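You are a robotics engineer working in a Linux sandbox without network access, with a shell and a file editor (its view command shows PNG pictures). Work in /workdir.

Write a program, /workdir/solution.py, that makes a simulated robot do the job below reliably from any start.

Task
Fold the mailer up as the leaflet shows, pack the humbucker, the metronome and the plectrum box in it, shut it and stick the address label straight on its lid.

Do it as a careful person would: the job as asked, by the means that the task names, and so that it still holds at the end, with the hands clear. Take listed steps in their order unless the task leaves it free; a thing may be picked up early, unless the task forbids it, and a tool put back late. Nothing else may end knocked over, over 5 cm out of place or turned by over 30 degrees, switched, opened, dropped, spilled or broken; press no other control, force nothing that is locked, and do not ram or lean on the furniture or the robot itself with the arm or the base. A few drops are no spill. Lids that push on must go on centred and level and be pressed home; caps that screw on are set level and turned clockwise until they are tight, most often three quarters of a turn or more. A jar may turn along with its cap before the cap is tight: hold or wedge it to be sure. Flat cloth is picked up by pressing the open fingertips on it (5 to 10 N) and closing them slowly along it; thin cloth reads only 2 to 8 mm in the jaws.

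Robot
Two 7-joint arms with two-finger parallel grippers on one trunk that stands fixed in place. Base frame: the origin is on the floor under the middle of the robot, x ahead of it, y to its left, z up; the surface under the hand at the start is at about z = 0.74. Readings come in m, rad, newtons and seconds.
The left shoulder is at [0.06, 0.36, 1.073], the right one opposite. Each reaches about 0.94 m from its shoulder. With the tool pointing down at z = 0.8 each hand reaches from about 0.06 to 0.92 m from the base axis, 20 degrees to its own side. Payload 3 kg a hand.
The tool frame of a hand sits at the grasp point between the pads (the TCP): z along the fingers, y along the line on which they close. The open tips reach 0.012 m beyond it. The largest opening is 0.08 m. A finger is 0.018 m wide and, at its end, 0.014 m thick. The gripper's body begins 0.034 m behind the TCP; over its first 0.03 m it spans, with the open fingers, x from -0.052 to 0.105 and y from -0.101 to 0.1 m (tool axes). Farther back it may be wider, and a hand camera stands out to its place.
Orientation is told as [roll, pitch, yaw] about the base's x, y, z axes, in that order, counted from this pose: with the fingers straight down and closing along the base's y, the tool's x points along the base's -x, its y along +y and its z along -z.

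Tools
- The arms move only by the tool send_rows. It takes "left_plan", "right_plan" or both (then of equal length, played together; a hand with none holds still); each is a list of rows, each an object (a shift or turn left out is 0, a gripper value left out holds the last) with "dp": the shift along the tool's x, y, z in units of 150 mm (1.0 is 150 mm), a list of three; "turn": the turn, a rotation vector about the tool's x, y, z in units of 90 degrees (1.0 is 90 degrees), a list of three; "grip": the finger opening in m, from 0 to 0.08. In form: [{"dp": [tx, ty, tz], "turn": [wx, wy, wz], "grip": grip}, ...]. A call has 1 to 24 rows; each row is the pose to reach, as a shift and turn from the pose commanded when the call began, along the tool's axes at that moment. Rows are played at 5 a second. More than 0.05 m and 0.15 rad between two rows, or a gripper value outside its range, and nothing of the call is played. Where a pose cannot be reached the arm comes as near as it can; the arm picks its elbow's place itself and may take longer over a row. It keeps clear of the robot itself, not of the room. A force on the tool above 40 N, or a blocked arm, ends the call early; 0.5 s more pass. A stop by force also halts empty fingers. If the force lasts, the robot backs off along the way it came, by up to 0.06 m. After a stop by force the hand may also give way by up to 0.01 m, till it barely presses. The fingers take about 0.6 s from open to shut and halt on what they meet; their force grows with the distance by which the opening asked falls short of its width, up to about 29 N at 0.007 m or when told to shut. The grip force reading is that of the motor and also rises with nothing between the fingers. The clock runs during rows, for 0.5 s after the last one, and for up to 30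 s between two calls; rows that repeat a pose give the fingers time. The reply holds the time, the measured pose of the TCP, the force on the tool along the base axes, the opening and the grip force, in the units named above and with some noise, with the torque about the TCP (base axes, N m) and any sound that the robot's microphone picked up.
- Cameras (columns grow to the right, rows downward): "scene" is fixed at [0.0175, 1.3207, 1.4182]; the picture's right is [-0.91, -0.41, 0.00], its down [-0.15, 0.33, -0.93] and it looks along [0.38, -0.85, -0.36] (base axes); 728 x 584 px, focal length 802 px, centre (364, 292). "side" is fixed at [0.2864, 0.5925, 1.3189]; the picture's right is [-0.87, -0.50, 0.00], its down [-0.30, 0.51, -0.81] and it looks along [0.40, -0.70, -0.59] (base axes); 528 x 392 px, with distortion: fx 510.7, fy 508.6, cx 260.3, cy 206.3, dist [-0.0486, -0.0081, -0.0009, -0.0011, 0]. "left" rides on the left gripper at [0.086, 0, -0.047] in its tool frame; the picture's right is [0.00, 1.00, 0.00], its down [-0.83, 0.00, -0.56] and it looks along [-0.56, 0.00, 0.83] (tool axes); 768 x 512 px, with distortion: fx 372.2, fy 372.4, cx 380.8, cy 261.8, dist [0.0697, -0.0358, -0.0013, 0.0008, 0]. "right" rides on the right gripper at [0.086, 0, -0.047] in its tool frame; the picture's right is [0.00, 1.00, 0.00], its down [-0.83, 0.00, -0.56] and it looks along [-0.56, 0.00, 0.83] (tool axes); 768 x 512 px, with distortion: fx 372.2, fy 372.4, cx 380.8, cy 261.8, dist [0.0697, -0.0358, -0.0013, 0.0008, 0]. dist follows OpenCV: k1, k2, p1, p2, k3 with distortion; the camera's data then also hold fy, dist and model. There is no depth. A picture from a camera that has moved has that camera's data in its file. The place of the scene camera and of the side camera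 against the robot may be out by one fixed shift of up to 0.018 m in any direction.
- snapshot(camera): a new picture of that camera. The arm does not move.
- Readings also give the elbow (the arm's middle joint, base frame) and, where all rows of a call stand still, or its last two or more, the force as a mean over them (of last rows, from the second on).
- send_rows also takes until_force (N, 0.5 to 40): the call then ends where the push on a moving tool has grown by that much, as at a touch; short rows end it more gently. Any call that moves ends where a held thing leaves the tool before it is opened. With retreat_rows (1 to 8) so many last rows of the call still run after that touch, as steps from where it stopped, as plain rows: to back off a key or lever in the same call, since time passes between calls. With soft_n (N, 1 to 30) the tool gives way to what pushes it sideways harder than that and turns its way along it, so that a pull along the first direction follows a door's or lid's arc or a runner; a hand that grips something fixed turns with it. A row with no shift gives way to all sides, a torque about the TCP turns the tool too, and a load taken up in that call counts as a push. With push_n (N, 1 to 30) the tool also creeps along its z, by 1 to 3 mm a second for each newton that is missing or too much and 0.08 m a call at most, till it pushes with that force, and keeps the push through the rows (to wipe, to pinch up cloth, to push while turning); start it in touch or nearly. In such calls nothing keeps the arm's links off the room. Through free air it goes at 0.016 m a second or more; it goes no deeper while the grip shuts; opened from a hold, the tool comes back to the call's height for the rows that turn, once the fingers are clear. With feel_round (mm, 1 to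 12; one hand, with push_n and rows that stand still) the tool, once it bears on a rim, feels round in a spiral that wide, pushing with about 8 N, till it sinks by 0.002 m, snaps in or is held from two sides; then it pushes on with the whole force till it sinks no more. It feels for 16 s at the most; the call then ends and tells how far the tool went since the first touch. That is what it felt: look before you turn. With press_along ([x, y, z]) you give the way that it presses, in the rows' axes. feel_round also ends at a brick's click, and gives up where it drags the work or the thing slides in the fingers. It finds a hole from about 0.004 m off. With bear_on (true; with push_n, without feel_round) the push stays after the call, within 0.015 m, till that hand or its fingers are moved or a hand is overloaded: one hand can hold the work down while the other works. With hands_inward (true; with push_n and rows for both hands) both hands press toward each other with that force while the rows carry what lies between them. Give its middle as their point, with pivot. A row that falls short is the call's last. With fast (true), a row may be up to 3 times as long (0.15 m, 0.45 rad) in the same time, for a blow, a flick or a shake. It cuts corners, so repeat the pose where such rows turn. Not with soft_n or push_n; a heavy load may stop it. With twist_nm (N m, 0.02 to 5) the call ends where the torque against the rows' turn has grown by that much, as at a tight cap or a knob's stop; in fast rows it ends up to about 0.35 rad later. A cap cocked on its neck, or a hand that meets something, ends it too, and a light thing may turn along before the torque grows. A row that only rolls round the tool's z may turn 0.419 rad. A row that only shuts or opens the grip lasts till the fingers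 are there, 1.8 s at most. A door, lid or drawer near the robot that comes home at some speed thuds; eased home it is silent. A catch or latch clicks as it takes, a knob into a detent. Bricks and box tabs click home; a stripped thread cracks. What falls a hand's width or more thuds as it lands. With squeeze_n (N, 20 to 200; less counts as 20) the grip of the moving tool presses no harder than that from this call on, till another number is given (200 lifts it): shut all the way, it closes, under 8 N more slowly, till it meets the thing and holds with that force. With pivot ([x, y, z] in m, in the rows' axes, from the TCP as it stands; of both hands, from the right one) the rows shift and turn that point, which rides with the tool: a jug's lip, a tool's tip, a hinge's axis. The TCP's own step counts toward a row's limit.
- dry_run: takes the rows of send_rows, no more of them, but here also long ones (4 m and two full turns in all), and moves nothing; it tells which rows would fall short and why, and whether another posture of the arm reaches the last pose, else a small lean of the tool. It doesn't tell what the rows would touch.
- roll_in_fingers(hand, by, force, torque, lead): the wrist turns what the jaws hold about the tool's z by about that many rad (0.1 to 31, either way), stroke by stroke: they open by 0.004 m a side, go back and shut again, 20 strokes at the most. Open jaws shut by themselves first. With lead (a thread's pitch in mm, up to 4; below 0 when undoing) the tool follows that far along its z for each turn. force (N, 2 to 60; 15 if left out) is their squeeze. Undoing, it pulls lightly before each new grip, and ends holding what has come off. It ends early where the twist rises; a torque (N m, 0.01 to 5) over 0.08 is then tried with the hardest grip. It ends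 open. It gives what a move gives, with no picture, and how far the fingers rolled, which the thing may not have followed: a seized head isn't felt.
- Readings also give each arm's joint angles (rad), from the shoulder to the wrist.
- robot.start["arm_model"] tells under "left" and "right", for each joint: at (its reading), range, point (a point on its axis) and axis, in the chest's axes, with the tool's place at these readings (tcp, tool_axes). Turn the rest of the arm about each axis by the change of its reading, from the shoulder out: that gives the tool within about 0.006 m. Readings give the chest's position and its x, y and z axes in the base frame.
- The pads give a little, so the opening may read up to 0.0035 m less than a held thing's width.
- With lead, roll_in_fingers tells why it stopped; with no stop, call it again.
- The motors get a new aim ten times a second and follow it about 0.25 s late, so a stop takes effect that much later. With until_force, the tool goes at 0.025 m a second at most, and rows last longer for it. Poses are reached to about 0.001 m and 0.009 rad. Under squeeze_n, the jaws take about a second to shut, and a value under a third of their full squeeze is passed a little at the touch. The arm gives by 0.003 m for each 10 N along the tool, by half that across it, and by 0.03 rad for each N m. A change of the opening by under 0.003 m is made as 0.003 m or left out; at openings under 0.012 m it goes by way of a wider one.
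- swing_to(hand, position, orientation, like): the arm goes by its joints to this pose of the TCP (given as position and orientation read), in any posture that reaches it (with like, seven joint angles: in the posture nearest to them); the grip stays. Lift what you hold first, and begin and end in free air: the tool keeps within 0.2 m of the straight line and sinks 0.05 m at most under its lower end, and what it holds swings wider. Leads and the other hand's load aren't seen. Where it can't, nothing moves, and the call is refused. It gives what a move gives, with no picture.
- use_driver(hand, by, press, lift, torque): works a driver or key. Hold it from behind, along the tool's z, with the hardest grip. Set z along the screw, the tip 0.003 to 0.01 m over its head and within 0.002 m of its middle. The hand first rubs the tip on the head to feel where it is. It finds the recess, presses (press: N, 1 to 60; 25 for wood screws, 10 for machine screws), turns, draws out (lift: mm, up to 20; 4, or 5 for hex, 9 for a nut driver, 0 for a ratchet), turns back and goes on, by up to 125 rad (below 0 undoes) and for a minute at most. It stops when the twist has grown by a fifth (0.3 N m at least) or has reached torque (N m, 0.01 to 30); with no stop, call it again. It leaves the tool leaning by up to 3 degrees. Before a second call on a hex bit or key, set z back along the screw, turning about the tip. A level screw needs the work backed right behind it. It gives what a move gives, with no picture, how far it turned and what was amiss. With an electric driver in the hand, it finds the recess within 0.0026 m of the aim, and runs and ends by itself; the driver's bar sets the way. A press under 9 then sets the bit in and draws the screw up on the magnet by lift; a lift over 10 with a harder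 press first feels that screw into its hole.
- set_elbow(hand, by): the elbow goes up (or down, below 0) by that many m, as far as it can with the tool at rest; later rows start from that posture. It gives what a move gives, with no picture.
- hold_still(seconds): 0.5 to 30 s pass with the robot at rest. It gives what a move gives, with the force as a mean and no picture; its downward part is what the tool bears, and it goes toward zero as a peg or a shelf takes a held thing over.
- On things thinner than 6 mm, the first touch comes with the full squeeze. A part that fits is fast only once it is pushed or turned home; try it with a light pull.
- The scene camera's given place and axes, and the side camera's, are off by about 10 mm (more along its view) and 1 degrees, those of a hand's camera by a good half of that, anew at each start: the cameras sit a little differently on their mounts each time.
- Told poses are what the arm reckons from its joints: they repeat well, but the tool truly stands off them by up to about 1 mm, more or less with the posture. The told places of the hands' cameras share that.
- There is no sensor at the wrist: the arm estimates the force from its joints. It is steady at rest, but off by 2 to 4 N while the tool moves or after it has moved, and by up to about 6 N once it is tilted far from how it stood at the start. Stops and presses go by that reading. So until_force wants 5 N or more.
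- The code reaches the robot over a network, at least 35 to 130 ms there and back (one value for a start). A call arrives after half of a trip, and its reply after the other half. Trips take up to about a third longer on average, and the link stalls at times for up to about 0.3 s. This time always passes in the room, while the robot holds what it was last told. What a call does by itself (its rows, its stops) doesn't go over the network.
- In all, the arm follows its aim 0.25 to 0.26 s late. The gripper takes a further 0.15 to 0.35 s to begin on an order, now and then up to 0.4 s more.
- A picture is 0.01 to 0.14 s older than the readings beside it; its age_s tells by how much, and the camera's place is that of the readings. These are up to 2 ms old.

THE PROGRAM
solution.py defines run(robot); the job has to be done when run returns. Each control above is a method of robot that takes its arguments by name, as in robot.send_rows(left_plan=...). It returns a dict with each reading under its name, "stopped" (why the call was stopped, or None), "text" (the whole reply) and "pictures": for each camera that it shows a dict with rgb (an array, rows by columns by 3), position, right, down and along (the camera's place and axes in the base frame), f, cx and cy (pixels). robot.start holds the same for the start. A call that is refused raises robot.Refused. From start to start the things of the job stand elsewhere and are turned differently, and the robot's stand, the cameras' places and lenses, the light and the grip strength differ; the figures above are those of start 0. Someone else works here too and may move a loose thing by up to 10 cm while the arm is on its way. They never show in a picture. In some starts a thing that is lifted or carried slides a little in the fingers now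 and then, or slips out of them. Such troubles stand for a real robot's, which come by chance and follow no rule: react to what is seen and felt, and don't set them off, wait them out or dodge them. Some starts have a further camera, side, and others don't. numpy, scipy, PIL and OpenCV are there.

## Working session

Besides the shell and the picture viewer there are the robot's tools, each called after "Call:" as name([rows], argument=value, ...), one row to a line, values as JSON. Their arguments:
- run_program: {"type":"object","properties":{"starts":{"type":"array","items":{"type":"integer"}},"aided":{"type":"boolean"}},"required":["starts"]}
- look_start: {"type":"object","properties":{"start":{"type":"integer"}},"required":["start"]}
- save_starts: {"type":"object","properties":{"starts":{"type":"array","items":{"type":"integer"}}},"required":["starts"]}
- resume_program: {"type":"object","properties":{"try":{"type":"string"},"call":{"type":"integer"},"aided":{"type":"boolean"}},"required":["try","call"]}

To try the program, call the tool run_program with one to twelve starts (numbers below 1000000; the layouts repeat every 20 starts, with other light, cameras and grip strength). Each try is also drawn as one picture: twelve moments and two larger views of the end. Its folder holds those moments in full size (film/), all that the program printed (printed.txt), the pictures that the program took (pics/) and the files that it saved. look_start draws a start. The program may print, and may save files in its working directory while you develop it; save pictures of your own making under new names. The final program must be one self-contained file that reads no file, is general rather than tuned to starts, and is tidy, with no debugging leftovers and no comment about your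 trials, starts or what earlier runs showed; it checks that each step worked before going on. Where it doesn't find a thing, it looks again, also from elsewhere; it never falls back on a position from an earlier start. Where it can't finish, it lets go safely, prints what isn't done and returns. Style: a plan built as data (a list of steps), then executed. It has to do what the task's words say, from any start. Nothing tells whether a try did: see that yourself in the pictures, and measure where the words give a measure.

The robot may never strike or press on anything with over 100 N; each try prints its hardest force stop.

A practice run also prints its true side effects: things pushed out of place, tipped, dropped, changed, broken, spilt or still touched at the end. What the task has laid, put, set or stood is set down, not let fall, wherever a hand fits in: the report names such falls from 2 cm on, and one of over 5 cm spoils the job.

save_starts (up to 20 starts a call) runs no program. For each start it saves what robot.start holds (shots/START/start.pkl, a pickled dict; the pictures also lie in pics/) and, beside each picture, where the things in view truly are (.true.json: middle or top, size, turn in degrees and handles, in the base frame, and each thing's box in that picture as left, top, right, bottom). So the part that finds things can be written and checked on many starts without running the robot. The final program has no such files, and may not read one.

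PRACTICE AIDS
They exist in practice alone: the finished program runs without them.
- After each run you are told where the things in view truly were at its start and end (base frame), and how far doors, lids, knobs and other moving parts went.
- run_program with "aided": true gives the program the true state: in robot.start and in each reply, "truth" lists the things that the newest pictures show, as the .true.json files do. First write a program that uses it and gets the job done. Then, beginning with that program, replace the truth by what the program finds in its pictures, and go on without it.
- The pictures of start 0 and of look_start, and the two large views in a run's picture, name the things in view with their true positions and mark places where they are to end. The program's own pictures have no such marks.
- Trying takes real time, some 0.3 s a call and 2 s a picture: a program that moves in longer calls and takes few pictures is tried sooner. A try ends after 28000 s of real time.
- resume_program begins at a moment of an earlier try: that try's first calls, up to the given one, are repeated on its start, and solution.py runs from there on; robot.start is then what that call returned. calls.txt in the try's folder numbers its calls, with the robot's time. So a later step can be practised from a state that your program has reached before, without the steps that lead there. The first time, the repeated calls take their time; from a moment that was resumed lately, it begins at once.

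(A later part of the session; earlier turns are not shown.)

View /workdir/v/a.png

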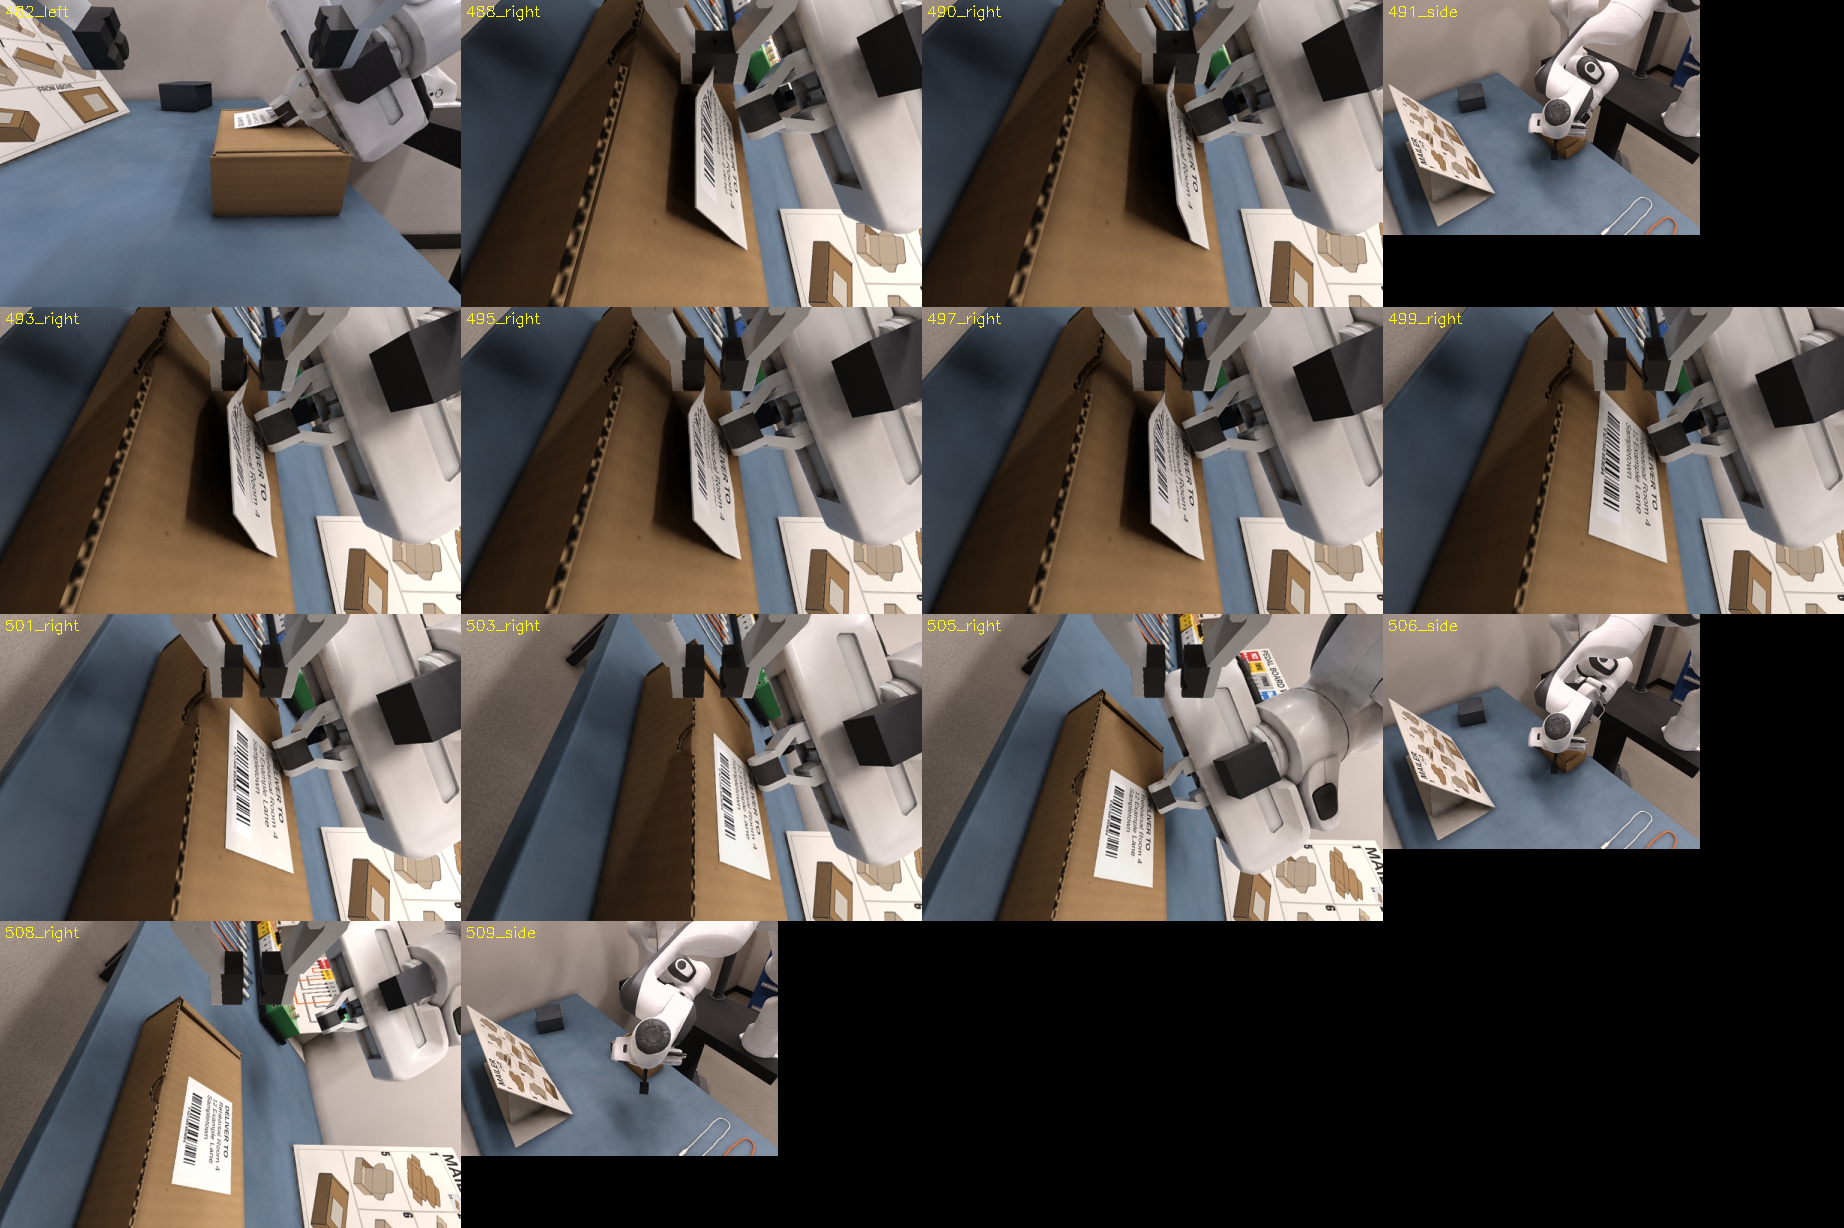

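```bash
cd /workdir; ls; ls src dev sim; cat src/a_geometry.py src/b_arms.py src/x_survey.py
```

```text
dev
dump.py
last.sh
pics
runs
shots
sim
solution.py
src
start0
v
dev:
base.py
camutil.py
e1.py
e10.py
e11.py
e12.py
e13.py
e14.py
e15.py
e16.py
e17.py
e18.py
e19.py
e2.py
e20.py
e21.py
e22.py
e23.py
e24.py
e25.py
e26.py
e27.py
e28.py
e29.py
e3.py
e30.py
e31.py
e32.py
e33.py
e34.py
e35.py
e36.py
e37.py
e4.py
e5.py
e6.py
e7.py
e8.py
e9.py
geomfit.py
mont.py
r1.py
roll_old.py
steps.py

sim:
k1.py
k2.py
k3.py
kin.py
kp.py
lsim.py
t0.py
t1.py
t10.py
t11.py
t12.py
t13.py
t14.py
t15.py
t2.py
t3.py
t4.py
t5.py
t6.py
t7.py
t8.py
t9.py

src:
a_geometry.py
b_arms.py
x_survey.py
"""Fold a roll-end mailer, pack three things in it, shut it and label it.

Lengths are in mm and angles in degrees, except where they go to or come from the robot.
The mailer's frame has its origin under the middle of its floor: u runs along the front wall
(to the right, seen from the front), v towards the lid and z up.
"""
import math
import re
from collections import namedtuple

import cv2
import numpy as np
from scipy.optimize import least_squares
from scipy.spatial.transform import Rotation

HANDS = ("left", "right")
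TABLE_Z = 740.0
TIP = 12.0                      # how far the fingertips reach beyond the TCP
DOWN = np.diag([-1.0, 1.0, -1.0])

Pose = namedtuple("Pose", "p R grip", defaults=(None,))


class Trouble(Exception):
    """A step did not go as it should."""


# ---------------------------------------------------------------- geometry

def vec(*values):
    return np.array(values, float)


def unit(angle):
    return vec(math.cos(math.radians(angle)), math.sin(math.radians(angle)))


def bearing(d):
    return math.degrees(math.atan2(d[1], d[0]))


def wrap(angle, period=360):
    return (angle + period / 2) % period - period / 2


def turn(axis, angle=1.0):
    """Rotation by angle about axis, whose length scales the angle."""
    return cv2.Rodrigues(np.asarray(axis, float) * math.radians(angle))[0]


def spin(angle):
    return turn((0, 0, 1), angle)


def rotvec(R):
    return Rotation.from_matrix(R).as_rotvec()


def blend(table, x):
    """Interpolate the columns of a table at the value x of its first one."""
    table = np.array(table, float)
    return [np.interp(x, table[:, 0], column) for column in table[:, 1:].T]


def swivel(pose, centre, axis, angle):
    Q = turn(axis, angle)
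    return Pose(centre + Q @ (pose.p - centre), Q @ pose.R, pose.grip)


def raised(pose, height):
    return pose._replace(p=pose.p + vec(0, 0, height))


class Frame:
    """A place on the table. With side -1 it is mirrored: u then counts to the left."""

    def __init__(self, x, y, yaw, side=1):
        self.x, self.y, self.yaw, self.side = x, y, yaw, side
        self.origin, self.axes = vec(x, y, TABLE_Z), spin(yaw)
        self.hand, self.other = HANDS[::-side]

    def seen_from(self, side):
        return Frame(self.x, self.y, self.yaw, side)

    def point(self, u, v, z):
        return self.origin + self.axes @ vec(self.side * u, v, z)

    def local(self, p):
        return (np.asarray(p) - self.origin) @ self.axes * (self.side, 1, 1)

    def at(self, point, camera, lean=0, to=0, x=0, y=0, back=0, grip=None):
        """The pose that puts a point of the fingertips' plane (x, y in the tool) on point.

        The camera's side of the hand faces the bearing camera, the hand leans by lean towards
        the bearing to, and it is drawn back along its fingers by back.
        """
        if self.side < 0:
            camera, to = 180 - camera, 180 - to
        R = self.axes @ turn((*unit(to + 90), 0), lean) @ spin(camera + 180) @ DOWN
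        return Pose(self.point(*point) - R @ vec(x, self.side * y, TIP + back), R, grip)


def robot_frame(side):
    """The robot's own place, as a frame: u counts out to that side and v ahead."""
    return Frame(0, 0, -90, side)


# ---------------------------------------------------------------- arms

# Arm postures: joint angles of an arm that points straight ahead with its hand unturned.
POSTURES = {
    "upright": (0.3, 0.4, -0.3, 2.3, 0.0, 0.8, 0.0),
    "lean back": (-0.6, 0.4, 0.6, 2.6, -1.9, 0.55, 1.9),
    "lean out": (0.9, 0.5, -0.7, 2.4, 1.7, 0.4, -1.7),
}
SHOULDER = vec(60, -360)


def split(R, hand):
    """An orientation as a lean vector and a heading within the wrist's range, in rad."""
    up = -R[:, 2]
    axis = vec(-up[1], up[0], 0)
    size = np.linalg.norm(axis)
    lean = axis * math.atan2(size, up[2]) / max(size, 1e-9)
    level = cv2.Rodrigues(-lean)[0] @ R @ DOWN
    side = 1 if hand == "right" else -1
    heading = (side * math.atan2(level[1, 0], level[0, 0]) + 2.2) % (2 * math.pi) - 2.2
    return np.append(lean, side * heading)


def join(parts):
    return cv2.Rodrigues(parts[:3])[0] @ spin(math.degrees(parts[3])) @ DOWN


class Arms:
    """Moves the hands through poses given in the base frame."""

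    def __init__(self, robot):
        self.robot, self.reading, self.clicks = robot, robot.start, 0
        self.aim = {hand: self.pose(hand) for hand in HANDS}

    def call(self, control, **arguments):
        try:
            reply = getattr(self.robot, control)(**arguments)
        except self.robot.Refused as refusal:
            raise Trouble(f"{control} was refused: {refusal}") from None
        if "left_position" in reply:
            self.reading = reply
        self.clicks += "click" in reply["text"]
        return reply

    def pose(self, hand):
        R = Rotation.from_euler("xyz", self.reading[hand + "_orientation"]).as_matrix()
        return Pose(vec(*self.reading[hand + "_position"]) * 1000, R @ DOWN)

    def force(self, hand):
        return vec(*self.reading[hand + "_ft_force"])

    def opening(self, hand):
        return self.reading[hand + "_gripper_width"] * 1000

    def sync(self, hand):
        self.aim[hand] = self.pose(hand)

    def wait(self, seconds):
        self.call("hold_still", seconds=seconds)

    def rows(self, paths, step):
        """Cut the paths into rows of equal number that the arms can play."""
        rows = {hand: [] for hand in paths}
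        last = {hand: self.aim[hand] for hand in paths}
        for i in range(max(map(len, paths.values()))):
            goal = {hand: path[min(i, len(path) - 1)] for hand, path in paths.items()}
            start = {hand: split(last[hand].R, hand) for hand in paths}
            change = {hand: split(goal[hand].R, hand) - start[hand] for hand in paths}
            count = math.ceil(max(
                max(np.linalg.norm(goal[hand].p - last[hand].p) / step,
                    np.linalg.norm(change[hand]) / 0.12,
                    np.linalg.norm(rotvec(last[hand].R.T @ goal[hand].R)) / 0.12)
                for hand in paths) - 1e-6)
            for t in np.linspace(0, 1, max(count, 1) + 1)[1:]:
                for hand in paths:
                    p = last[hand].p + (goal[hand].p - last[hand].p) * t
                    rows[hand].append(Pose(p, join(start[hand] + change[hand] * t), goal[hand].grip))
            last = goal
        return rows

    def plan(self, hand, poses):
        p, R, _ = self.aim[hand]
        plan = []
        for pose in poses:
            row = {"dp": (R.T @ (pose.p - p) / 150).tolist(),
                   "turn": (rotvec(R.T @ pose.R) / (math.pi / 2)).tolist()}
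            if pose.grip is not None:
                row["grip"] = float(np.clip(pose.grip, 0, 80)) / 1000
            plan.append(row)
        return plan

    def both(self, paths, step=30, **options):
        """Play a path for each hand named. Tells whether a touch that was asked for ended it."""
        rows = self.rows(paths, step)
        while any(rows.values()):
            plans = {hand + "_plan": self.plan(hand, poses[:24]) for hand, poses in rows.items()}
            reply = self.call("send_rows", **plans, **options)
            stopped = reply["stopped"] or ""
            if "left the tool" in stopped:
                done = int(re.search(r"row (\d+)", reply["text"]).group(1)) - 1
                count = len(next(iter(rows.values())))
                rows = {hand: rows.get(hand, [self.aim[hand]] * count)[done:] for hand in HANDS}
                for hand in HANDS:
                    self.sync(hand)
                rows = self.rows(rows, step)
                continue
            for hand, poses in rows.items():
                self.aim[hand] = poses[:24][-1]._replace(grip=None)
                del poses[:24]
            if stopped or "out of reach" in reply["text"]:
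                for hand in paths:
                    self.sync(hand)
                if "as much as was asked" in stopped:
                    return True
                raise Trouble(stopped or "a pose is out of reach")
        return False

    def go(self, hand, *poses, **options):
        return self.both({hand: poses}, **options)

    def grip(self, hand, opening):
        self.go(hand, self.aim[hand]._replace(grip=opening))

    def swing(self, hand, pose, posture="upright"):
        """Go to a pose in free air by the joints, to end in the posture named."""
        side = 1 if hand == "right" else -1
        azimuth = math.radians(bearing(pose.p[:2] * (1, side) - SHOULDER))
        like = vec(*POSTURES[posture])
        like[0] += azimuth
        like[6] += azimuth - side * split(pose.R, hand)[3]
        self.call("swing_to", hand=hand, position=(pose.p / 1000).tolist(), like=like.tolist(),
                  orientation=Rotation.from_matrix(pose.R @ DOWN).as_euler("xyz").tolist())
        self.wait(0.5)
        self.sync(hand)
        self.go(hand, pose)

SURVEY = [((200, 430, 330), -90, 18, 90), ((170, 450, 190), -50, 0, 0), ((170, 520, 260), 0, 0, 0), ((190, 560, 290), 70, 0, 0)]
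def run(robot):
    arms=Arms(robot)
    for view in SURVEY:
        arms.both({robot_frame(k).hand:[robot_frame(k).at(*view,grip=80)] for k in(-1,1)},step=45)
        arms.wait(0.5)
        for h in HANDS:
            r=arms.call('snapshot',camera=h); print('POSE',h,r[h+'_position'],r[h+'_orientation'],r[h+'_joint angles'],r['pictures'][h]['age_s'])
            print('TRUTH',[(t['name'],t.get('centre'),t.get('yaw'),t.get('pivot')) for t in r['truth']])
    print(' '*3000)
```

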